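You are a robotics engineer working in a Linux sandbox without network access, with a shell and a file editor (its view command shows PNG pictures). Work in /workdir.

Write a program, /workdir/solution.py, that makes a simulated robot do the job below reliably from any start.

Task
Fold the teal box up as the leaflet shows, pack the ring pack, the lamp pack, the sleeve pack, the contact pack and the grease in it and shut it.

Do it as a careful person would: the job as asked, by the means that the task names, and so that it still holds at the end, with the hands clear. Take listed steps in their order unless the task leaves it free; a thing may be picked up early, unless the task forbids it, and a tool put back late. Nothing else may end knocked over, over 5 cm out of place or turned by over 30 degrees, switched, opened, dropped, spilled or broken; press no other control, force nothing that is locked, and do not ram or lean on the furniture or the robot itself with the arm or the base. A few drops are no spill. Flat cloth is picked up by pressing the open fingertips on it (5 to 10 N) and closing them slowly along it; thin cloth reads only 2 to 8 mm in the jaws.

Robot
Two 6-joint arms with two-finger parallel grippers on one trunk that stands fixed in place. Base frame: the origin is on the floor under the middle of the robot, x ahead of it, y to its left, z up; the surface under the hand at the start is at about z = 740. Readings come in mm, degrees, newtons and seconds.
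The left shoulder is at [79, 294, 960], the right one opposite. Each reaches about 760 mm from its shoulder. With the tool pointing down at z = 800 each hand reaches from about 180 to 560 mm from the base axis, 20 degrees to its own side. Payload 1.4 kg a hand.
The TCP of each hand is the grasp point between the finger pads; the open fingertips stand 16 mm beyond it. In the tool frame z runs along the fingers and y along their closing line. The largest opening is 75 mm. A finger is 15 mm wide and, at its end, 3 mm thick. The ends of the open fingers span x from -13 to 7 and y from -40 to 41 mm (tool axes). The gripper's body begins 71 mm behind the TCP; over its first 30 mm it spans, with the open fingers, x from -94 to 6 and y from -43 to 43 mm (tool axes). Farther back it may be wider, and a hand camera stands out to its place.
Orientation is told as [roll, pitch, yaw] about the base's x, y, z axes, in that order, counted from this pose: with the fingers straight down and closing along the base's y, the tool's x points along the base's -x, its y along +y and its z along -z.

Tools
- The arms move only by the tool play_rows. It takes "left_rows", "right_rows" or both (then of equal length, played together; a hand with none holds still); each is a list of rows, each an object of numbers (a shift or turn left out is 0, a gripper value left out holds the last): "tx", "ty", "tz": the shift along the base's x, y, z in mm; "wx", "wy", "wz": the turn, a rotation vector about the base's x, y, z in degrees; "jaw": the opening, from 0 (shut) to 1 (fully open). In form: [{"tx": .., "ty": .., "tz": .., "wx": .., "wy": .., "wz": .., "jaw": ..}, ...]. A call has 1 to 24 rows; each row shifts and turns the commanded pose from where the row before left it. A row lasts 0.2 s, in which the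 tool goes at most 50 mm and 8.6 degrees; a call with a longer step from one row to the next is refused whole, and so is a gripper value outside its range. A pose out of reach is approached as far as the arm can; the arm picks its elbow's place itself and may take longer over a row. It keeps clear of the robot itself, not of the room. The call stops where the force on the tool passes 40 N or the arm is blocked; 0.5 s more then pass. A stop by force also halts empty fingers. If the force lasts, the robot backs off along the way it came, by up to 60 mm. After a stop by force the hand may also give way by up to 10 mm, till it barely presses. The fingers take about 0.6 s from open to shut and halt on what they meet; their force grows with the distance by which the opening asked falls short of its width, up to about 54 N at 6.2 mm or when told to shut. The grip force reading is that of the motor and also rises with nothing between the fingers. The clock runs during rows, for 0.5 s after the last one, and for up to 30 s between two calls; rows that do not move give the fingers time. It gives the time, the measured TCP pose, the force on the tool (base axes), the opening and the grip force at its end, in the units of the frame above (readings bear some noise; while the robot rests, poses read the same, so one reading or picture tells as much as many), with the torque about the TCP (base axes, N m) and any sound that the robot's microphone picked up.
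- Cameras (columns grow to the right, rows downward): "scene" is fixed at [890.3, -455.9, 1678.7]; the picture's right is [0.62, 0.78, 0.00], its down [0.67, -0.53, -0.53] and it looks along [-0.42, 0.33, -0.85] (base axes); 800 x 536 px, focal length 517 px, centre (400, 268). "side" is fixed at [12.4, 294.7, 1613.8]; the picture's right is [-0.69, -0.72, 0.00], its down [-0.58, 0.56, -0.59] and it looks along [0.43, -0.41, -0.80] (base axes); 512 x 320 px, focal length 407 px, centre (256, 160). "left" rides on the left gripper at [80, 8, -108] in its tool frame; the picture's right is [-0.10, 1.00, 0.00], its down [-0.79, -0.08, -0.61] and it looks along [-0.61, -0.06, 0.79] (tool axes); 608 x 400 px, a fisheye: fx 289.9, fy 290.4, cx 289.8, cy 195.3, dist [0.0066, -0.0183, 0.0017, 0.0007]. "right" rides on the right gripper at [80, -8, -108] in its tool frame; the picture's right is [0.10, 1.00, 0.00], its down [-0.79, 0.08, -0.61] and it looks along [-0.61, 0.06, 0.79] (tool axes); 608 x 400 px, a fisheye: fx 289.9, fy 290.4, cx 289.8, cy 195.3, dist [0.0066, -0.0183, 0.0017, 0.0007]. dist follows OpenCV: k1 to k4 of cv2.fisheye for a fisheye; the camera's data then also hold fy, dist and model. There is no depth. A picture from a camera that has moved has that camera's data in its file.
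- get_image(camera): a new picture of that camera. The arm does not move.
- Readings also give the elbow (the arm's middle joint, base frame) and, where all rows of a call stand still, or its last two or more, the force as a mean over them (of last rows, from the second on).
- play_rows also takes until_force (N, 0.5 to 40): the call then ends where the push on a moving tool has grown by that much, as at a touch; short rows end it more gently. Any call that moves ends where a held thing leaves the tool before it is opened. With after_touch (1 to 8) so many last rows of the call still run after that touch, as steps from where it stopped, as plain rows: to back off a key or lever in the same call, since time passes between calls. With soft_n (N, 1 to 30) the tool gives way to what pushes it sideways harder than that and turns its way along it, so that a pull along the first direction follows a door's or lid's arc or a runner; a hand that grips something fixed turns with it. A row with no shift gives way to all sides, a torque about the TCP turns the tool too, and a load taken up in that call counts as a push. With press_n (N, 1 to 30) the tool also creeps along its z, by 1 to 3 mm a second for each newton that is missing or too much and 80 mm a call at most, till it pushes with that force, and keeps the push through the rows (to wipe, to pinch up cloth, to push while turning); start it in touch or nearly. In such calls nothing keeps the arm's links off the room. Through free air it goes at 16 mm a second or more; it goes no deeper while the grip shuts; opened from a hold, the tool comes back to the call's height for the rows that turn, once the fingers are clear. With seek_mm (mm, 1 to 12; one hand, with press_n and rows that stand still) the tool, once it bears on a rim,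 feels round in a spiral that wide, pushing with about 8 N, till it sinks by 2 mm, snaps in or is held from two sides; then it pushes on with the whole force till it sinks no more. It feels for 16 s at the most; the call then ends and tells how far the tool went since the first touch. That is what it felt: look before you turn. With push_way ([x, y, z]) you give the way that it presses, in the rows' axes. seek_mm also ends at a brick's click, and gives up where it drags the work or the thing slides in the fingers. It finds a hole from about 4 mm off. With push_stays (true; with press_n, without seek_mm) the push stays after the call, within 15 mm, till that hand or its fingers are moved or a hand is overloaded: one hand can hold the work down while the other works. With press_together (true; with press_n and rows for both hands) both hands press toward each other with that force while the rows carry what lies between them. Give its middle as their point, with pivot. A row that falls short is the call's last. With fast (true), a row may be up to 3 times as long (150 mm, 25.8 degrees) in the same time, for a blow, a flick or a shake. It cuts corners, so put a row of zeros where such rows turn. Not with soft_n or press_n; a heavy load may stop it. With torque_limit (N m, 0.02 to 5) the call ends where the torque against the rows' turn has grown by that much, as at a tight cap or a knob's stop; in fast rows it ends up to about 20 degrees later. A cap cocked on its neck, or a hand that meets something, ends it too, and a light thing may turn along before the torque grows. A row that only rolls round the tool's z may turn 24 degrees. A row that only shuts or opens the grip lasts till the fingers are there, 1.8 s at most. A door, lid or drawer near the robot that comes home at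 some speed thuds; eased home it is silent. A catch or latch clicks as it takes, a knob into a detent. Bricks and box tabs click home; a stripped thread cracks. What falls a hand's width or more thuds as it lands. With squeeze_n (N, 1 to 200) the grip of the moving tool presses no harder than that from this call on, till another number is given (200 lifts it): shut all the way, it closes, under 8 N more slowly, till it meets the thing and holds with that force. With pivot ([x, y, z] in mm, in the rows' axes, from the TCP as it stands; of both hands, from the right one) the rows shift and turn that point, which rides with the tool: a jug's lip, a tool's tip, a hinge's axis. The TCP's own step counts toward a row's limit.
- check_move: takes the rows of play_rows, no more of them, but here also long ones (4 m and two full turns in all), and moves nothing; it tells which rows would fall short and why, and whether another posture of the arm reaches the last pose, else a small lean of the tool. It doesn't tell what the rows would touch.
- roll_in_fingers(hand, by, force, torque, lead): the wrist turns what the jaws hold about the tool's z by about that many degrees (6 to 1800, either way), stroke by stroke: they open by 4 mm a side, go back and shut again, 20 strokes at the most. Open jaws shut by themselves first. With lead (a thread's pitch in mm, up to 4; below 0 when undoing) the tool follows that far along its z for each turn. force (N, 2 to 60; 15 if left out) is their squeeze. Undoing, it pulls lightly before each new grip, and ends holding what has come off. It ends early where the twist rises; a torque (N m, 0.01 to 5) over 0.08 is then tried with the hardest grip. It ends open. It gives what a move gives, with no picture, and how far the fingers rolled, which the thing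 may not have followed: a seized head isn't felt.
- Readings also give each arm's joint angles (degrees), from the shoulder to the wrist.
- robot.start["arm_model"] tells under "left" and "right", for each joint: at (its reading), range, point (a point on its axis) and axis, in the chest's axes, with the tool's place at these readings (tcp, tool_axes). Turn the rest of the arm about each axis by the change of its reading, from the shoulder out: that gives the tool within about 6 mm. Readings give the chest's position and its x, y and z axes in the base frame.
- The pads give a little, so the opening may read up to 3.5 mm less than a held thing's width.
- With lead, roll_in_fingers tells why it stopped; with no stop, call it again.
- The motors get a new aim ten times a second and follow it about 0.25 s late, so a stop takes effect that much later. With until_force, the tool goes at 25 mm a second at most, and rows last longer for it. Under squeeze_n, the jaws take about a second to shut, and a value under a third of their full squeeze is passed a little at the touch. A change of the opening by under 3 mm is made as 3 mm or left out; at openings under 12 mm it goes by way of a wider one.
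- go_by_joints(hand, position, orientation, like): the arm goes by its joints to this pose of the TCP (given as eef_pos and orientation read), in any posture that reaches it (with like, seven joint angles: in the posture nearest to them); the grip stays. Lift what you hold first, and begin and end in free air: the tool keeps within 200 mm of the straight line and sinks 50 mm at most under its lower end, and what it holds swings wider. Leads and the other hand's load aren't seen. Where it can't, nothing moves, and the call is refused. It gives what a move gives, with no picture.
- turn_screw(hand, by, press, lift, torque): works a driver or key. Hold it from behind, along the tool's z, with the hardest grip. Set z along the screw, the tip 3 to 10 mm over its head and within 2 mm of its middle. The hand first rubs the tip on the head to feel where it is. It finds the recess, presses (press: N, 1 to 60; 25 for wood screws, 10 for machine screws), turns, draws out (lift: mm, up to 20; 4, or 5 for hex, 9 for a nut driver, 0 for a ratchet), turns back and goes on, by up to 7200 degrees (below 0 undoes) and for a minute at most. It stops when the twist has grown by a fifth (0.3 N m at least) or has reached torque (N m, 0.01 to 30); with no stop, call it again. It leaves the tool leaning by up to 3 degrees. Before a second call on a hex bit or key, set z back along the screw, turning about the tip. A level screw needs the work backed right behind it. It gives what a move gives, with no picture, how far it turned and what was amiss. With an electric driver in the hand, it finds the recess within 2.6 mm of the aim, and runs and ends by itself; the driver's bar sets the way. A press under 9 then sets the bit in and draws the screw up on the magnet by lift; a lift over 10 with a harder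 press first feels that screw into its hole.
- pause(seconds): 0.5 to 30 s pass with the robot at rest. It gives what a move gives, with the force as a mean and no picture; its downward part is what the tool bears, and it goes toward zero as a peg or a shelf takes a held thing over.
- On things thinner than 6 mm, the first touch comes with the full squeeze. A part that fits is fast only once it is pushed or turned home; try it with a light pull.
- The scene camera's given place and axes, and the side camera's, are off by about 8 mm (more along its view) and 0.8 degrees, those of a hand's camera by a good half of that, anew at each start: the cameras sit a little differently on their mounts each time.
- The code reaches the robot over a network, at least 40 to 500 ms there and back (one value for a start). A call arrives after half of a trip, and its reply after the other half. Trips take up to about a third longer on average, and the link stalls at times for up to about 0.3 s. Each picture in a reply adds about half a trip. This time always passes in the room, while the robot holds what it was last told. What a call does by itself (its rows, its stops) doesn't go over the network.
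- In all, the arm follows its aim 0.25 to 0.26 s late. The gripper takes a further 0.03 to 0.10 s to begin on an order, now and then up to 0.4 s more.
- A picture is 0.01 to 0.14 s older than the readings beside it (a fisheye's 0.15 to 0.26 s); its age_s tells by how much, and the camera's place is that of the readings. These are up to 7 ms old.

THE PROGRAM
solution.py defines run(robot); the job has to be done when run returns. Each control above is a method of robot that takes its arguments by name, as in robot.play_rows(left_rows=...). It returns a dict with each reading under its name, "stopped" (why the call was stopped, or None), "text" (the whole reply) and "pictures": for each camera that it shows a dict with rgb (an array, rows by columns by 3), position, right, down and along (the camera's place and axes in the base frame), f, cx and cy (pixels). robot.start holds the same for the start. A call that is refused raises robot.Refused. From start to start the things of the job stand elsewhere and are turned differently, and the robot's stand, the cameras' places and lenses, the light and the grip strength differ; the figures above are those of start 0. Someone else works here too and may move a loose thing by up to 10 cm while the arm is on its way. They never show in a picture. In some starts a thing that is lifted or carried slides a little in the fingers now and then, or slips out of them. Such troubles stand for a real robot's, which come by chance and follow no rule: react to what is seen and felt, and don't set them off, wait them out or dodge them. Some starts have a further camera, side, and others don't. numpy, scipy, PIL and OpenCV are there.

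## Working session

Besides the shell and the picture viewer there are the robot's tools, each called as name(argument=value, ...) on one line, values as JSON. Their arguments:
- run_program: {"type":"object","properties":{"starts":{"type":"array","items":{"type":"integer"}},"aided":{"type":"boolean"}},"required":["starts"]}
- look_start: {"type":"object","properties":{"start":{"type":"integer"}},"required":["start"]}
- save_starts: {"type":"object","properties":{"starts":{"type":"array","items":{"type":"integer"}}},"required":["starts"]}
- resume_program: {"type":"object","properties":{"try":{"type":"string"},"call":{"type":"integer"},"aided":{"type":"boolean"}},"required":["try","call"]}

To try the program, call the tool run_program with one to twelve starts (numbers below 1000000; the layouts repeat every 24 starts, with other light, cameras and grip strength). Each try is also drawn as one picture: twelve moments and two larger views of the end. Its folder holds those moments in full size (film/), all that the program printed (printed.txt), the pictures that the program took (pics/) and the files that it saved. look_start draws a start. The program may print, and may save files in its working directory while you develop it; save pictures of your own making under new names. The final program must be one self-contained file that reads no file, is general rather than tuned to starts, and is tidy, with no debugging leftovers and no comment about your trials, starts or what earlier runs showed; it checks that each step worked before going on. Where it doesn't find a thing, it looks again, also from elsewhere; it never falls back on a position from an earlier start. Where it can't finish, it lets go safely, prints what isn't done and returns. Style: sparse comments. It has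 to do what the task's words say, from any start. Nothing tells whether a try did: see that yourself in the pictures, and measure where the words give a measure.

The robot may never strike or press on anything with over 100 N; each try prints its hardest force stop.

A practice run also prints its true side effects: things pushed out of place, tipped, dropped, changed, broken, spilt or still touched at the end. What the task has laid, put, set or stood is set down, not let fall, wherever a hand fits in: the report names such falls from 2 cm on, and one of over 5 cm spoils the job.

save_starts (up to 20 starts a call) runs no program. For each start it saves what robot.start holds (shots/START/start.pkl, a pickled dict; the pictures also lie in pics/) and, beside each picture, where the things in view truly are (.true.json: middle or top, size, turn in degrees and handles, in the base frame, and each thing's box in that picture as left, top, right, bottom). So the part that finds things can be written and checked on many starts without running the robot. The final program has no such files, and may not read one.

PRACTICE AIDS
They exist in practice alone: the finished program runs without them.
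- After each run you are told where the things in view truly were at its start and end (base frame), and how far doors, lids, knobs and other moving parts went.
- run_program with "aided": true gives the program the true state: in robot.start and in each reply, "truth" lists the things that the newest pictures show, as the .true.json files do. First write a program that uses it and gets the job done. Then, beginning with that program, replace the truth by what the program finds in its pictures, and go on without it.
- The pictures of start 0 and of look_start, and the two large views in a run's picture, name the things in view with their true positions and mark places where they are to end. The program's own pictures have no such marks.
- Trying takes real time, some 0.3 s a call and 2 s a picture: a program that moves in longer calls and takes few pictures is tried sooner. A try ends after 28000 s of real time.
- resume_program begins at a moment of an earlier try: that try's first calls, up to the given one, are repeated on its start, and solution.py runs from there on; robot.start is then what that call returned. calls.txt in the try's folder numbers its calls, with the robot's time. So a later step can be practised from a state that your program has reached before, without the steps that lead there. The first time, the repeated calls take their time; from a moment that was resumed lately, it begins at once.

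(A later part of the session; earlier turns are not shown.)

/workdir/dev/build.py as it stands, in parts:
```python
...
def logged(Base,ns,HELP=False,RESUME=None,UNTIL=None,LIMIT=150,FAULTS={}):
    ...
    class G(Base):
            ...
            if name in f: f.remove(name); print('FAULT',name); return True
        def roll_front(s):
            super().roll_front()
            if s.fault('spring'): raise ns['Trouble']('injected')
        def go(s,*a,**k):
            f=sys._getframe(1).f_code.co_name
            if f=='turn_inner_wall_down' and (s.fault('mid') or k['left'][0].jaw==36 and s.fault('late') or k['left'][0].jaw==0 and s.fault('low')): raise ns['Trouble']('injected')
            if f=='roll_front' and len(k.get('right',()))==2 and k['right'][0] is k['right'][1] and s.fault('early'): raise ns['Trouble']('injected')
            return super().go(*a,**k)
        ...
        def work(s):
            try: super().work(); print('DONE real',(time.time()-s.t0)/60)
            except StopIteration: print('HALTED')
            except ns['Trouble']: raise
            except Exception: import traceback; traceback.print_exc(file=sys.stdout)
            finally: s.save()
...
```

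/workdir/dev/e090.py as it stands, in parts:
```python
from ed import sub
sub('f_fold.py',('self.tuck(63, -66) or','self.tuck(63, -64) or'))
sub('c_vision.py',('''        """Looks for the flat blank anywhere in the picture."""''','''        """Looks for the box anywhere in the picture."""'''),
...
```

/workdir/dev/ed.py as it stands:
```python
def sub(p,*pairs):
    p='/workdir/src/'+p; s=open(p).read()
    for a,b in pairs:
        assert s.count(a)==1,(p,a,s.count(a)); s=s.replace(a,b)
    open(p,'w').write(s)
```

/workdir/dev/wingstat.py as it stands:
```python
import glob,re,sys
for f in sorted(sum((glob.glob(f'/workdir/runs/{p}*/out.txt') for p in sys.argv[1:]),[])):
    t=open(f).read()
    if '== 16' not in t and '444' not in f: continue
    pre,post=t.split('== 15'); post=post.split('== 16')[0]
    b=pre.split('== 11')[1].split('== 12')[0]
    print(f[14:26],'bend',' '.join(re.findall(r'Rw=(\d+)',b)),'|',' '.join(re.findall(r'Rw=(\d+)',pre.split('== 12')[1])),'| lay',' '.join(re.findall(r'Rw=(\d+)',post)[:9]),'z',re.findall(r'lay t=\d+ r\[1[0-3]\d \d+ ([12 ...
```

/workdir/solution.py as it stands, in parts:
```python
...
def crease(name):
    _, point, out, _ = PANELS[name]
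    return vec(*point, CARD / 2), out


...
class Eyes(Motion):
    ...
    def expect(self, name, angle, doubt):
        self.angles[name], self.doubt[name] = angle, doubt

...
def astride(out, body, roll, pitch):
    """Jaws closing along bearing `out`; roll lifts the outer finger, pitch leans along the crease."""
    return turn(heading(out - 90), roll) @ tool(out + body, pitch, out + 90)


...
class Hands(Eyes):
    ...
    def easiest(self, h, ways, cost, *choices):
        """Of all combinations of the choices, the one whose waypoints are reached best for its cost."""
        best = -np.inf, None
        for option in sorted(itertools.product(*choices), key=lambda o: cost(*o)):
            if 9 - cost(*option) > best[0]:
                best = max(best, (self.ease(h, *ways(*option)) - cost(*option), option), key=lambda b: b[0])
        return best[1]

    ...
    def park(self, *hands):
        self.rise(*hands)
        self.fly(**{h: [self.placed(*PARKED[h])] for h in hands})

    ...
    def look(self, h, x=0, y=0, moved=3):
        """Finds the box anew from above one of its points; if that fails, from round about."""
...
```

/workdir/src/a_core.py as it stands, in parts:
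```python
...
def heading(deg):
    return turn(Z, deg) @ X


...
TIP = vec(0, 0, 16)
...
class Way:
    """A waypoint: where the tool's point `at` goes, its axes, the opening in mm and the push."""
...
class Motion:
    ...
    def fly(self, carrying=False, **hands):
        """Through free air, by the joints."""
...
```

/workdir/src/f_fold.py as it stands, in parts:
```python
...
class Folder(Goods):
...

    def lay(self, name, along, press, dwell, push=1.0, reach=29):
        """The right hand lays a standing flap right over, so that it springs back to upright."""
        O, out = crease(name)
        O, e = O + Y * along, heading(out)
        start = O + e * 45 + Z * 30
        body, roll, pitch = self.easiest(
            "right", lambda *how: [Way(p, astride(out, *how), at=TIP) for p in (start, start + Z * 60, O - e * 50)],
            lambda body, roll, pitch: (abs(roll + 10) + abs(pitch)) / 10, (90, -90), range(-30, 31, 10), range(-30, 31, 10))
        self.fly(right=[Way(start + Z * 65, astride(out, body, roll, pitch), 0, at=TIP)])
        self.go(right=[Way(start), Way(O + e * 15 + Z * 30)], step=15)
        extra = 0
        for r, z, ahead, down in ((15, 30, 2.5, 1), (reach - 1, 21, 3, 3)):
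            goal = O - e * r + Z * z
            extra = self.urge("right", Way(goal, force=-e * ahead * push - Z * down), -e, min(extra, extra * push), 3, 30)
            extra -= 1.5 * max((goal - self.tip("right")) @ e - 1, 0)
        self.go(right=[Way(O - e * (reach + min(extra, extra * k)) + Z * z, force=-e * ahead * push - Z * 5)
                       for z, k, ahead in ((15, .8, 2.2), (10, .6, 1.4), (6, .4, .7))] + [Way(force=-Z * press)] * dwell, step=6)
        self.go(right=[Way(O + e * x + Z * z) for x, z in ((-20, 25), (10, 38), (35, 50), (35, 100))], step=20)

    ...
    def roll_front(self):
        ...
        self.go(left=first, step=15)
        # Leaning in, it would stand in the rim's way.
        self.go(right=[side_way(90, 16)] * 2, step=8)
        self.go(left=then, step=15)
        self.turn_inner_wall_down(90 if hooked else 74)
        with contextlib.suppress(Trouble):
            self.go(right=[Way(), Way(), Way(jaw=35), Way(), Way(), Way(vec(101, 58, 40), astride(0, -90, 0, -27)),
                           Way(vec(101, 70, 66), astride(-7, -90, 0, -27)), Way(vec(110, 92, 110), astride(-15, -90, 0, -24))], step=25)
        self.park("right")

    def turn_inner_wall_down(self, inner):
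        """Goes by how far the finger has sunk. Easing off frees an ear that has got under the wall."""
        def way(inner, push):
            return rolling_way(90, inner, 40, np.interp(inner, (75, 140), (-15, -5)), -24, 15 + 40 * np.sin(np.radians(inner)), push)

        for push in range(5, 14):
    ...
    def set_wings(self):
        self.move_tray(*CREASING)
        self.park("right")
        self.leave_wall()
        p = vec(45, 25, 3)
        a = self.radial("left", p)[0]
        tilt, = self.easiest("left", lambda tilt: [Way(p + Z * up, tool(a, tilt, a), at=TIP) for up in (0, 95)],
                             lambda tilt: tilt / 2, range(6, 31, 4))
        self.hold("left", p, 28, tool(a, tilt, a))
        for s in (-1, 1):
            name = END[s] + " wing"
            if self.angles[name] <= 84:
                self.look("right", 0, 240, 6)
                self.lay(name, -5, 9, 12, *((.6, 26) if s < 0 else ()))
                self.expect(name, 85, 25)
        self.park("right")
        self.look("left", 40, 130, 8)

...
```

```bash
cd /workdir && cat src/d_hands.py && sed -n 1,285p src/a_core.py
```

```text
# ---------------------------------------------------------------- small moves

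HULL = np.array([(x, y, -71) for x in (-94, 6) for y in (-43, 43)] + [(102, y, z) for y in (-26, 26) for z in (-90, -130)])
KNUCKLES = np.array([(x, y, -58) for x in (-92, 5) for y in (-63, 63)])   # of the open hand
PARKED = {"left": (vec(330, 300, 930), tool(-20)), "right": (vec(300, -420, 930), tool(0))}


def finger(side, jaw):
    return TIP + Y * side * jaw / 2


def astride(out, body, roll, pitch):
    """Jaws closing along bearing `out`; roll lifts the outer finger, pitch leans along the crease."""
    return turn(heading(out - 90), roll) @ tool(out + body, pitch, out + 90)


def landing(p):
    return [Way(p + Z * 14), Way(p + Z * 7), Way(p + Z), Way(p - Z * 4)]


def backed(way, mm, jaw):
    return Way(way.point - way.R[:, 2] * mm, way.R, jaw, at=way.at)


class Hands(Eyes):
    def __init__(self, robot):
        super().__init__(robot)
        self.holding = {}

    def radial(self, h, p):
        d = (self.world(p) - self.arms[h].base) @ self.axes
        return bearing(d), np.hypot(d[0], d[1])

    def lean(self, h, p):
        a, r = self.radial(h, p)
        return tool(a, np.clip((r - 350) / 6.5, -8, 42), a)

    def ease(self, h, *ways):
        """Room of the waypoints to the joints' limits, the trunk and the table; more than 9 is no better."""
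        arm, room = self.arms[h], 9
        for way in ways:
            R, p = self.axes @ way.R, self.world(way.point)
            aim = arm.fk(arm.command(p, R, way.at, None if way.force is None else self.axes @ way.force))
            tcp = p - R @ way.at
            room = min(room, arm.ik(*aim)[1], arm.ik(tcp, R)[1] - 3, (HULL @ R[2]).min() + tcp[2] - TABLE - 12)
            if way.jaw == 75:
                room = min(room, ((KNUCKLES @ aim[1][0]).min() + aim[0][0] - 178) / 3)
        return room

    def easiest(self, h, ways, cost, *choices):
        """Of all combinations of the choices, the one whose waypoints are reached best for its cost."""
        best = -np.inf, None
        for option in sorted(itertools.product(*choices), key=lambda o: cost(*o)):
            if 9 - cost(*option) > best[0]:
                best = max(best, (self.ease(h, *ways(*option)) - cost(*option), option), key=lambda b: b[0])
        return best[1]

    def placed(self, p, R, jaw=None):
        """A waypoint given in the robot's frame."""
        return Way(self.local(p), self.axes.T @ R, jaw, at=TIP)

    def offset(self, x, y, yaw):
        return self.local(vec(x, y, TABLE)), wrap(yaw - self.state[BOX][2])

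    def opening(self, h):
        return self.read[h + "_opening"]

    def shut_jaws(self, h, force=200):
        self.go(**{h: [Way(jaw=0)] * 4}, squeeze_n=force)
        self.arms[h].lag = np.zeros(6)
        return self.opening(h)

    def pinch(self, h, what):
        if self.shut_jaws(h) < 1.2:
            raise Trouble("missed the " + what)

    def hold(self, h, p, press, R=None):
        """Presses the box to the table with the shut fingertips."""
        if self.holding.get(h) != tuple(p):
            self.rise(h)
            self.fly(**{h: [Way(p + Z * 95, self.lean(h, p) if R is None else R, 0, at=TIP)]})
            self.go(**{h: landing(p) + [Way(p, force=-Z * press)]}, step=20)
            self.holding[h] = tuple(p)

    def rise(self, *hands):
        ways = {h: [Way(), Way(self.tip(h) * [1, 1, 0] + Z * 110, at=TIP)] for h in hands if self.tip(h)[2] < 80}
        for h in hands:
            self.holding.pop(h, None)
        if ways:
            self.go(**ways, step=35)

    def park(self, *hands):
        self.rise(*hands)
        self.fly(**{h: [self.placed(*PARKED[h])] for h in hands})

    def urge(self, h, way, u, extra=0, within=2.5, most=35):
        """Aims beyond the waypoint, along u, till the soft arm has got there."""
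        for _ in range(4):
            self.go(**{h: [Way(way.point + u * extra, way.R, way.jaw, way.force, way.at)]}, step=10)
            short = (way.point - self.tip(h, self.want[h].at)) @ u
            if short < within or extra == most:
                break
            extra = min(extra + short * 1.1, most)
        return extra

    def above(self, h, p):
        """Waypoints to a pose from which the hand's camera looks down on p."""
        a = self.radial(h, p)[0]

        def ways(tilt, near):
            return [Way(p + heading(a) * (near - 21 - 3.6 * tilt) + Z * 175, tool(a, tilt, a), at=TIP)]

        return ways(*self.easiest(h, ways, lambda tilt, near: abs(tilt - 14) / 8 + abs(near) / 15,
                                  (-6, 4, 14, 24, 34), (-40, 0, 40, 80))) + [Way()] * 2

    def look(self, h, x=0, y=0, moved=3):
        """Finds the box anew from above one of its points; if that fails, from round about."""
        self.unsure(moved)
        self.rise(h)
        for attempt, (dx, dy) in enumerate(((0, 0), (-40, 30), (40, 60))):
            self.fly(**{h: self.above(h, vec(x + dx, y - dy * self.arms[h].sign, 0))})
            view = self.view(h)
            if self.fit(view, rough=moved > 15 or attempt > 0):
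                return
            self.unsure(30)
        if not self.discover(view, self.state[BOX][2] + np.arange(-60, 61, 20)):
            raise Trouble("lost sight of the box")

    def measure(self, h, name, guess, doubt, x, y, moved=3):
        self.expect(name, guess, doubt)
        self.look(h, x, y, moved)
        return self.angles[name]
"""Folds the teal mailer box, packs the five goods in it and shuts it. Lengths in mm, angles in degrees, forces in N."""
import contextlib
import itertools
import re

import cv2
import numpy as np
from scipy import ndimage
from scipy.optimize import least_squares
from scipy.spatial import cKDTree
from scipy.spatial.transform import Rotation

TABLE = 740.0
X, Y, Z = np.eye(3)
HANDS = ("left", "right")


class Trouble(Exception):
    """A step did not work."""


# ---------------------------------------------------------------- geometry

def vec(*a):
    return np.array(a, float)


def unit(v):
    return v / (np.linalg.norm(v) + 1e-12)


def turn(axis, deg):
    x, y, z = axis
    K = np.array([[0, -z, y], [z, 0, -x], [-y, x, 0]])
    a = np.radians(deg)
    return np.eye(3) + np.sin(a) * K + (1 - np.cos(a)) * K @ K


def rotvec(v):
    return turn(unit(v), np.linalg.norm(v))


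def logrot(R):
    return Rotation.from_matrix(R).as_rotvec(degrees=True)


def heading(deg):
    return turn(Z, deg) @ X


def bearing(v):
    return np.degrees(np.arctan2(v[1], v[0]))


def wrap(deg):
    return (deg + 180) % 360 - 180


def tool(body, tilt=0, toward=0):
    """Fingers down, the gripper's body toward one bearing, the tips tilted toward another."""
    return turn(heading(toward - 90), tilt) @ turn(Z, body) @ np.diag([-1.0, 1, -1])


# ---------------------------------------------------------------- arms

TIP = vec(0, 0, 16)
STIFFNESS = vec(80, 80, 80, 10, 10, 10)   # N m / rad
BENDING = vec(0, .07, .08, .4, .45, 0)    # degrees / N m that the readings miss
MOST_GIVE = 100.0, 16.0                   # mm, degrees; much more counts as a blocked arm
REST = vec(0, 0, 90, 0, 90, 0)
ALONG, WALL = heading(102), -672.0        # the arms keep to the left of this plane


class Arm:
    """Kinematics of one arm. errors: joint offsets, shift, camera shift, camera turn."""

    def __init__(self, name):
        self.name = name
        self.sign = s = 1 if name == "right" else -1
        self.base = vec(60, -300 * s, 960)
        self.points = self.base + [[0, 0, 0], [20, 0, 0], [20, 0, 264], [265, 0, 324], [339, 0, 324], [339, 0, 324]]
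        self.axes = np.array([Z * s, Y, Y, Y, -Z * s, X * s])
        self.errors = np.zeros(15)
        self.q = self.aim = None
        self.lag = np.zeros(6)

    def chain(self, q):
        R, t, P, A = np.eye(3), np.zeros(3), [], []
        for point, axis, angle in zip(self.points, self.axes, q - REST):
            P.append(R @ point + t)
            A.append(R @ axis)
            R = R @ turn(axis, angle)
            t = P[-1] - R @ point
        return R @ (self.base + [505.3, 0, 280]) + t, R @ turn(Y, 90), np.array(P), np.array(A)

    def fk(self, q):
        return self.chain(q)[:2]

    def ik(self, p, R):
        """Joint angles, and the room that is left to the nearest limit."""
        x, _, z = R.T
        wrist = p - 166.3 * z - 44 * x
        out = heading(bearing(wrist - self.base))
        pitch = np.arctan2(-z[2], z @ out)
        up = out * np.sin(pitch) + Z * np.cos(pitch)
        J = wrist - self.base - 74 * (out * np.cos(pitch) - Z * np.sin(pitch)) - 20 * out
        span = np.linalg.norm(J)
        a, b, d = 264, 252.2, np.clip(span, 20, 515)
        q2 = 90 - np.degrees(np.arctan2(J[2], J @ out) + np.arccos((a * a + d * d - b * b) / (2 * a * d)))
        q3 = 193.76 - np.degrees(np.arccos((a * a + b * b - d * d) / (2 * a * b)))
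        q4 = np.degrees(pitch) - q2 - q3 + 90
        side = self.sign * np.degrees(np.arcsin(z @ np.cross(Z, out)))
        q6 = self.sign * np.degrees(np.arctan2(x @ np.cross(up, z), -x @ up))
        room = min((510 - span) / 2, 88 - abs(q4), 75 - abs(side), 118 - abs(q6), 165 - q3,
                   (p[0] + R[0] @ [80, 0, -108] - 190) / 3, (p[0] + R[0] @ [-94, 0, -90] - 165) / 3,
                   (wrist[0] - 180) / 3, (J[0] + 20 * out[0] - 132) / 2,
                   (min((wrist + 110 * up) @ ALONG, wrist @ ALONG - 20) - WALL - 40) / 3)
        return vec(self.sign * bearing(out), q2, q3, q4, 90 - side, q6), room

    def sag(self, q):
        p, R, P, A = self.chain(q)
        loads = ((P[1:3].mean(0), 1.2, 1), (P[2:4].mean(0), 1.0, 2), (P[4], .5, 3), (p + R @ [-44, 0, -110], 1.0, 5))
        torque = sum(np.cross(at - P, -9.81e-3 * kg * Z) * (np.arange(6) <= last)[:, None] for at, kg, last in loads)
        return BENDING * (torque * A).sum(1)

    def shift(self, errors):
        q = vec(0, 20, 90, 70, 90, 0)
        return errors[6:9] + self.fk(q)[0] - self.fk(q + np.r_[0, 0, 0, errors[3:6]])[0]

    def true_pose(self, q, errors=None):
        errors = self.errors if errors is None else errors
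        p, R = self.fk(q + errors[:6] + self.sag(q))
        return p + self.shift(errors), R

    def command(self, point, R, at=TIP, force=None):
        """Joint aim that puts the tool's point `at` on `point` while it pushes with `force`."""
        q = self.ik(point - R @ at - self.shift(self.errors), R)[0] - self.errors[:6]
        q = q - self.sag(q) + self.lag
        if force is not None:
            p, R, P, A = self.chain(q)
            give = np.degrees(np.cross(A, p + R @ at - P) @ force / 1000 / STIFFNESS)
            p1, R1 = self.fk(q + give)
            q = q + give / max(1, np.linalg.norm(p1 - p) / MOST_GIVE[0], np.linalg.norm(logrot(R1 @ R.T)) / MOST_GIVE[1])
        return q


class Way:
    """A waypoint: where the tool's point `at` goes, its axes, the opening in mm and the push."""

    def __init__(self, point=None, R=None, jaw=None, force=None, at=None):
        self.point, self.R, self.jaw, self.force, self.at = point, R, jaw, force, at


def line(start, end, step):
    """Rows (place, axes, opening) from one pose to another."""
    (p, R), (p1, R1, jaw) = start, end
    w = logrot(R1 @ R.T)
    n = int(max(np.linalg.norm(p1 - p) / step, np.linalg.norm(w) / 8)) + 1
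    return [(p + (p1 - p) * k / n, rotvec(w * k / n) @ R, jaw) for k in range(1, n + 1)]


class Motion:
    """Moves the hands along waypoints that are given in a frame on the table."""

    def __init__(self, robot):
        self.robot = robot
        self.arms = {h: Arm(h) for h in HANDS}
        self.origin, self.axes = vec(0, 0, TABLE), np.eye(3)
        self.read, self.clicks = {}, 0
        self.take(robot.start)
        self.want = {}
        for h in HANDS:
            self.resync(h)

    def take(self, reply):
        self.read.update(reply)
        for h, arm in self.arms.items():
            if h + "_eef_pos" in reply:
                R = Rotation.from_euler("xyz", reply[h + "_orientation"], degrees=True).as_matrix() @ tool(0)
                arm.q = arm.ik(vec(*reply[h + "_eef_pos"]), R)[0]
        return reply

    def call(self, name, **args):
        reply = getattr(self.robot, name)(**args)
        self.clicks += reply["text"].count("click")
        return self.take(reply)

    def resync(self, h):
        arm = self.arms[h]
        arm.aim = arm.fk(arm.q)
        self.relax(h)

    def relax(self, h):
        """The next waypoints count from where the hand is."""
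        arm = self.arms[h]
        p, R = arm.true_pose(arm.q)
        self.want[h], arm.lag = Way(p + R @ TIP, R, at=TIP), np.zeros(6)

    def restate(self, h):
        """A stop leaves the commanded pose a little unknown; this sets it outright."""
        p, R = self.arms[h].aim
        self.call("go_by_joints", hand=h, position=p.tolist(), like=list(self.read[h + "_joint angles"]),
                  orientation=Rotation.from_matrix(R @ tool(0).T).as_euler("xyz", degrees=True).tolist())

    def trim(self, h):
        """Makes up for what the joints trail by, as long as the hand goes on the same way."""
        arm = self.arms[h]
        arm.lag = np.clip(arm.ik(*arm.aim)[0] - arm.q, -2.5, 2.5)

    def world(self, p):
        return self.origin + self.axes @ p

    def local(self, p):
        return (p - self.origin) @ self.axes

    def tip(self, h, at=TIP):
        p, R = self.arms[h].true_pose(self.arms[h].q)
        return self.local(p + R @ at)

    def resolve(self, h, way):
        """Fills what the waypoint leaves out from the one before, and gives the joint aim."""
        last = self.want[h]
        at = last.at if way.at is None else way.at
        point = last.point + last.R @ (at - last.at) if way.point is None else self.world(way.point)
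        R = last.R if way.R is None else self.axes @ way.R
        force = None if way.force is None else self.axes @ way.force
        self.want[h] = Way(point, R, way.jaw, force, at)
        return self.arms[h].command(point, R, at, force)

    def go(self, step=45, **hands):
        """Straight lines, at most `step` mm a row."""
        paths = {}
        for h in HANDS:
            pose = self.arms[h].aim
            for way in hands.pop(h, ()):
                start, pose = pose, self.arms[h].fk(self.resolve(h, way))
                paths.setdefault(h, []).extend(line(start, (*pose, way.jaw), step))
        self.play(paths, **hands)

    def fly(self, carrying=False, **hands):
        """Through free air, by the joints."""
        paths = {}
        for h, ways in hands.items():
            arm = self.arms[h]
            q, arm.lag = arm.ik(*arm.aim)[0], np.zeros(6)
            for way in ways:
                q1 = self.resolve(h, way)
                for n in range(1, 80):
                    poses = [arm.fk(q + (q1 - q) * k / n) for k in range(n + 1)]
                    if all(np.linalg.norm(a[0] - b[0]) < 48 and np.trace(a[1] @ b[1].T) > 2.9785
                           for a, b in zip(poses, poses[1:])):
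                        break
                paths.setdefault(h, []).extend((*pose, way.jaw) for pose in poses[1:])
                q = q1
        self.play(paths, carrying)

    def play(self, paths, carrying=False, **options):
        """Card that slips in the fingers stops a call. Unless a thing is being carried, the paths are then taken up again."""
        slips = 0
        while any(paths.values()):
            parts, args = {h: path[:24] for h, path in paths.items() if path}, {}
            count = max(map(len, parts.values()))
            for h, part in parts.items():
                arm, rows = self.arms[h], []
                for p, R, jaw in part:
                    step = np.r_[p - arm.aim[0], logrot(R @ arm.aim[1].T)]
                    rows.append(dict(zip(("tx", "ty", "tz", "wx", "wy", "wz"), np.round(step, 4).tolist())))
                    if jaw is not None:
                        rows[-1]["jaw"] = float(np.clip(jaw / 75, 0, 1))
                    arm.aim = p, R
                args[h + "_rows"] = rows + [{"tx": 0.0}] * (count - len(rows))
            reply = self.call("play_rows", **args, **options)
            slip = re.search(r"row (\d+).*left the tool", reply["stopped"] or "")
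            if slip and not carrying and (slips := slips + 1) < 5:
                for h, arm in self.arms.items():
                    first, *rest = paths.get(h, [])[int(slip[1]) - 1:] or [(*arm.aim, None)]
                    arm.aim = arm.fk(arm.q)
                    paths[h] = line(arm.aim, first, 20) + rest
                continue
            halted = [h for h in HANDS if reply["stopped"] or h + " hand out of reach" in reply["text"]]
            for h in halted:
                self.resync(h)
            if halted:
                raise Trouble(reply["stopped"] or "a pose was out of reach")
            paths = {h: path[24:] for h, path in paths.items()}
```

```bash
cd /workdir && cat src/b_model.py && python3 dev/wingstat.py 090 089 088 087 086 2>/dev/null | cut -c1-170 | head -40; sed -n 295,384p runs/090_start444/out.txt | grep -E "lay|Rw" | cut -c1-150 | head -40
```

```text
# ---------------------------------------------------------------- the box and the goods
# Box frame: origin under the middle of the base, x to the near side, y to the lid.

def mirrored(half):
    return half + [(-x, y) for x, y in half[::-1]]


END = {1: "near", -1: "far"}
PANELS = {  # parent, a point of the crease, bearing away from the crease, outline
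    "base": (None, (0, 0), 0, mirrored([(101.5, -86.8), (101.5, 86.4)])),
    "front": ("base", (0, -86.8), 270, mirrored([(102, -86.8), (102, -139.7)])),
    "rim": ("front", (0, -139.7), 270, mirrored([(98.5, -139.7), (98.5, -146.5)])),
    "inner": ("rim", (0, -146.5), 270,
              mirrored([(98.5, -146.5), (96, -198.5), (74, -198.5), (72, -201.5), (41, -201.5), (39, -198.5)])),
    "back": ("base", (0, 86.4), 90, mirrored([(102, 86.4), (102, 139.2)])),
    "lid": ("back", (0, 139.2), 90, mirrored([(97.1, 139.2), (97.1, 303)])),
    "flap": ("lid", (0, 303), 90, mirrored([(92, 303), (81, 350)])),
}
for s, end in END.items():
    PANELS[end + " side"] = ("base", (101.5 * s, 0), 90 - 90 * s,
                             [(x * s, y) for x, y in ((101.5, -84), (155, -84), (155, 84), (101.5, 84))])
    PANELS[end + " wing"] = ("lid", (97.1 * s, 240), 90 - 90 * s, [
        (x * s, y) for x, y in ((97.1, 146), (110, 151), (122, 162), (133, 178), (143, 198), (143, 281), (97.1, 297))])
    for t, which in ((-1, " front ear"), (1, " back ear")):
        PANELS[end + which] = (end + " side", (124 * s, 83 * t), 90 * t, [
            (x * s, y * t) for x, y in ((105, 83), (105, 143.5), (143, 143.5), (153.5, 123), (153.5, 83))])
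NAMES = list(PANELS)
CARD = 3.0

GOODS = {  # length, width, height, hue, place in the box
    "ring pack": (66, 48, 20, 214, (-48, 37)),
    "lamp pack": (66, 40, 22, 47, (1, -31)),
    "sleeve pack": (60, 36, 20, 3, (-56, -34)),
    "contact pack": (64, 32, 18, 268, (57, -32)),
    "grease": (49, 49, 21, 139, (46, 40)),
}


def crease(name):
    _, point, out, _ = PANELS[name]
    return vec(*point, CARD / 2), out


class Blank:
    """Points round the edge of each panel, and where they go as the creases turn."""

    def __init__(self):
        self.parent = [NAMES.index(PANELS[n][0] or n) for n in NAMES]
        self.pivot = np.array([crease(n)[0] for n in NAMES])
        self.axis = np.array([heading(crease(n)[1] - 90) for n in NAMES])
        self.carries = np.eye(len(NAMES), dtype=bool)
        rings = []
        for k, name in enumerate(NAMES):
            self.carries[k] |= self.carries[self.parent[k]]
            corners = np.array([(x, y, CARD / 2) for x, y in PANELS[name][3]])
            rings.append(np.concatenate([np.linspace(a, b, int(np.linalg.norm(b - a) / 7) + 1, endpoint=False)
                                         for a, b in zip(corners, np.roll(corners, -1, 0))]))
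        self.points = np.concatenate(rings)
        self.panel = np.repeat(np.arange(len(rings)), [len(r) for r in rings])
        self.rings = [np.flatnonzero(self.panel == k) for k in range(len(rings))]
        self.after = np.concatenate([np.roll(r, -1) for r in self.rings])
        self.before = np.concatenate([np.roll(r, 1) for r in self.rings])

    def fold(self, origin, axes, angles):
        """The points, and each panel's axes and pivot. angles[0] belongs to the base and is idle."""
        R, t = [axes], [origin]
        for k in range(1, len(NAMES)):
            j = self.parent[k]
            R.append(R[j] @ turn(self.axis[k], angles[k]))
            t.append(t[j] + (R[j] - R[k]) @ self.pivot[k])
        R, t = np.array(R), np.array(t)
        return (np.einsum("nij,nj->ni", R[self.panel], self.points) + t[self.panel], R,
                np.einsum("nij,nj->ni", R, self.pivot) + t)


BLANK = Blank()
090_start433 bend 37 122 61 |  | lay 65 112 114 144 148 172 98 z ['31'] | Lw ['69'] 81 121 122
090_start438 bend 37 121 61 |  | lay 62 104 113 117 121 160 172 100 z ['29'] | Lw ['69'] 84 121 122
090_start444 bend 12 96 47 |  | lay 43 48 51 53 47 44 49 47 36 z ['30'] | Lw ['68'] 82 121 138
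090_start446 bend 36 121 60 |  | lay 63 109 113 115 144 172 98 z ['33'] | Lw ['68'] 81 121 133
090_start447 bend 37 122 62 | 61 | lay 64 111 112 116 145 172 98 z ['32'] | Lw ['69'] 80 121 132
090_start448 bend 36 121 61 |  | lay 63 106 116 143 148 172 99 z ['32'] | Lw ['69'] 81 121 122
090_start449 bend 37 121 61 |  | lay 65 110 115 146 150 172 99 z ['32'] | Lw ['70'] 81 121 122
090_start451 bend 36 121 60 |  | lay 62 104 114 116 146 172 98 z ['31'] | Lw ['70'] 83 120 135
090_start452 bend 38 122 62 |  | lay 63 105 135 172 97 z ['35'] | Lw ['70'] 84 121 122
090_start453 bend 37 122 61 |  | lay 67 104 106 109 147 172 98 z ['30'] | Lw ['69'] 78 120 121
090_start454 bend 35 121 62 |  | lay 66 108 115 118 150 157 172 101 z ['29'] | Lw ['70'] 80 120 132
090_start475 bend 36 122 61 |  | lay 64 106 113 115 147 152 172 99 z ['31'] | Lw ['68'] 80 120 127
#278 lay t=545 r[143 231 95] e[1 -4 -1] F[3 0 0] o0/41 | 
#279 lay t=547 r[129 233 31] e[16 -2 -1] F[6 2 2] o0/41 | Rw=44
#280 lay t=549 r[99 236 31] e[17 1 -1] F[5 2 4] o0/42 | 449,-29,195 
#281 lay t=550 r[80 238 31] e[16 3 0] F[8 0 5] o0/41 | 449,-25,199 Rw=49
#282 lay t=551 r[63 239 23] e[11 4 1] F[8 1 6] o0/42 | 448,-20,203 Rw=47
#283 lay t=556 r[74 238 0] e[10 3 -8] F[1 -1 5] o0/42 | Rw=36
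#284 lay t=559 r[135 235 98] e[3 0 -3] F[0 0 -3] o0/42 | 
#303 lay t=591 r[143 233 95] e[1 -2 -1] F[-4 1 0] o0/41 | 
#304 lay t=593 r[115 233 31] e[3 -2 0] F[2 -1 0] o0/42 | 
#305 lay t=595 r[67 235 37] e[-15 0 6] F[-3 1 -1] o0/42 | 
#306 lay t=596 r[74 237 27] e[-16 2 5] F[0 0 1] o0/42 | 
#307 lay t=597 r[72 237 25] e[-13 2 2] F[2 0 0] o0/42 | 
#308 lay t=602 r[90 236 2] e[6 1 -5] F[1 0 6] o0/41 | 
#309 lay t=604 r[134 235 98] e[2 0 -4] F[-1 0 -4] o0/41 | 
#325 lay t=631 r[146 232 96] e[4 -3 -1] F[-2 0 0] o0/42 | 
#326 lay t=633 r[114 235 30] e[2 0 -1] F[3 0 2] o0/41 | 
#327 lay t=634 r[67 238 35] e[-15 3 4] F[2 0 -3] o0/42 | 
#328 lay t=636 r[74 238 26] e[-17 3 3] F[-1 0 0] o0/41 | 
#329 lay t=636 r[70 239 25] e[-16 4 2] F[5 -2 0] o0/41 | 
#330 lay t=641 r[89 236 3] e[5 1 -5] F[0 0 7] o0/42 | 
#331 lay t=644 r[135 234 99] e[3 -1 -3] F[0 -1 -2] o0/42 | 
#347 lay t=670 r[144 234 96] e[2 -1 0] F[-1 0 -1] o0/41 | 
#348 lay t=673 r[114 235 32] e[2 0 1] F[-2 0 -1] o0/41 | 
#349 lay t=674 r[69 236 36] e[-13 1 5] F[3 0 0] o0/41 | 
#350 lay t=675 r[71 238 27] e[-17 3 4] F[-2 0 0] o0/42 | 
#351 lay t=680 r[93 236 3] e[7 1 -5] F[0 0 6] o0/42 | 
#352 lay t=683 r[135 235 96] e[3 0 -5] F[3 -2 -1] o0/42 | 
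```

```bash
cd /workdir/dev && cat > e91.py <<'EOF'
from ed import sub
sub('f_fold.py',
('''    def lay(self, name, along, press, dwell, push=1.0, reach=29):
        """The right hand lays a standing flap right over, so that it springs back to upright."""
        O, out = crease(name)
        O, e = O + Y * along, heading(out)
        start = O + e * 45 + Z * 30
        body, roll, pitch = self.easiest(
            "right", lambda *how: [Way(p, astride(out, *how), at=TIP) for p in (start, start + Z * 60, O - e * 50)],
            lambda body, roll, pitch: (abs(roll + 10) + abs(pitch)) / 10, (90, -90), range(-30, 31, 10), range(-30, 31, 10))
        self.fly(right=[Way(start + Z * 65, astride(out, body, roll, pitch), 0, at=TIP)])
        self.go(right=[Way(start), Way(O + e * 15 + Z * 30)], step=15)
''','''    def lay(self, name, along, press, dwell, push=1.0, reach=29, low=False):
        """The right hand lays a standing flap right over, so that it springs back to upright."""
        O, out = crease(name)
        O, e = O + Y * along, heading(out)
        # A flap that stands low would jam against a level push.
        path = [O + e * r + Z * z for r, z in (((52, 9), (42, 12), (31, 23), (15, 30)) if low else ((45, 30), (15, 30)))]
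        over = path[0] * [1, 1, 0] + Z * 95
        body, roll, pitch = self.easiest(
            "right", lambda *how: [Way(p, astride(out, *how), at=TIP) for p in (path[0], over - Z * 3.5, O - e * 50)],
            lambda body, roll, pitch: (abs(roll + 10) + abs(pitch)) / 10, (90, -90), range(-30, 31, 10), range(-30, 31, 10))
        self.fly(right=[Way(over, astride(out, body, roll, pitch), 0, at=TIP)])
        self.go(right=[Way(p) for p in path], step=15)
'''),
('''12, *((.6, 26) if s < 0 else ()))''','''12, *((.6, 26) if s < 0 else ()), low=self.angles[name] < 57)'''),
('''        self.park("right")
        for name, angle in (("back", 35), ("lid", 30), ("flap", 65)):
            self.expect(name, *((90, 15) if self.tucked else (angle, 25)))
        self.look("left", 0, 0, 14)
''','''        self.park("right")
        if not self.tucked:
            raise DeadEnd("the flap stays outside")
        for name in ("back", "lid", "flap"):
            self.expect(name, 90, 15)
        self.look("left", 0, 0, 14)
'''))
sub('f_fold.py',('''for p in (path[0], over - Z * 3.5, O - e * 50)]''','''for p in (path[0], over, O - e * 50)]'''))
sub('a_core.py',('''    """A step did not work."""

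''','''    """A step did not work."""


class DeadEnd(Exception):
    """A step did not work, and going through it again would only do harm."""

'''))
p='/workdir/dev/build.py'; s=open(p).read()
s=s.replace('''        def roll_front(s):
''','''        def weak(s,name): return [f[1] for f in FAULTS.get(s.no,()) if isinstance(f,tuple) and f[0]==name]
        def bend(s,name,place,first,last,pitch,most): return super().bend(name,place,first,last,pitch,(s.weak(name)+[most])[0])
        def stands(s,name,least): return super().stands(name,10 if s.weak(name) else least)
        def roll_front(s):
''',1)
open(p,'w').write(s)
EOF
python3 e91.py && cd .. && python3 dev/build.py UNTIL=16 LIMIT=50 "FAULTS={480:[('near wing',98),('far wing',100)],481:[('near wing',85),('far wing',85)],482:[('near wing',72),('far wing',108)],492:[('near wing',105),('far wing',72)],484:[('near wing',92)]}" && python3 -c "import ast;ast.parse(open('solution.py').read())" && tail -2 solution.py | cut -c1-300; nproc
```

```text
import sys; sys.path.insert(0,'/workdir/dev'); import build; Job=build.logged(Job,globals(),**{'UNTIL': 16, 'LIMIT': 50, 'FAULTS': {480: [('near wing', 98), ('far wing', 100)], 481: [('near wing', 85), ('far wing', 85)], 482: [('near wing', 72), ('far wing', 108)], 492: [('near wing', 105), ('far wi
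2
```

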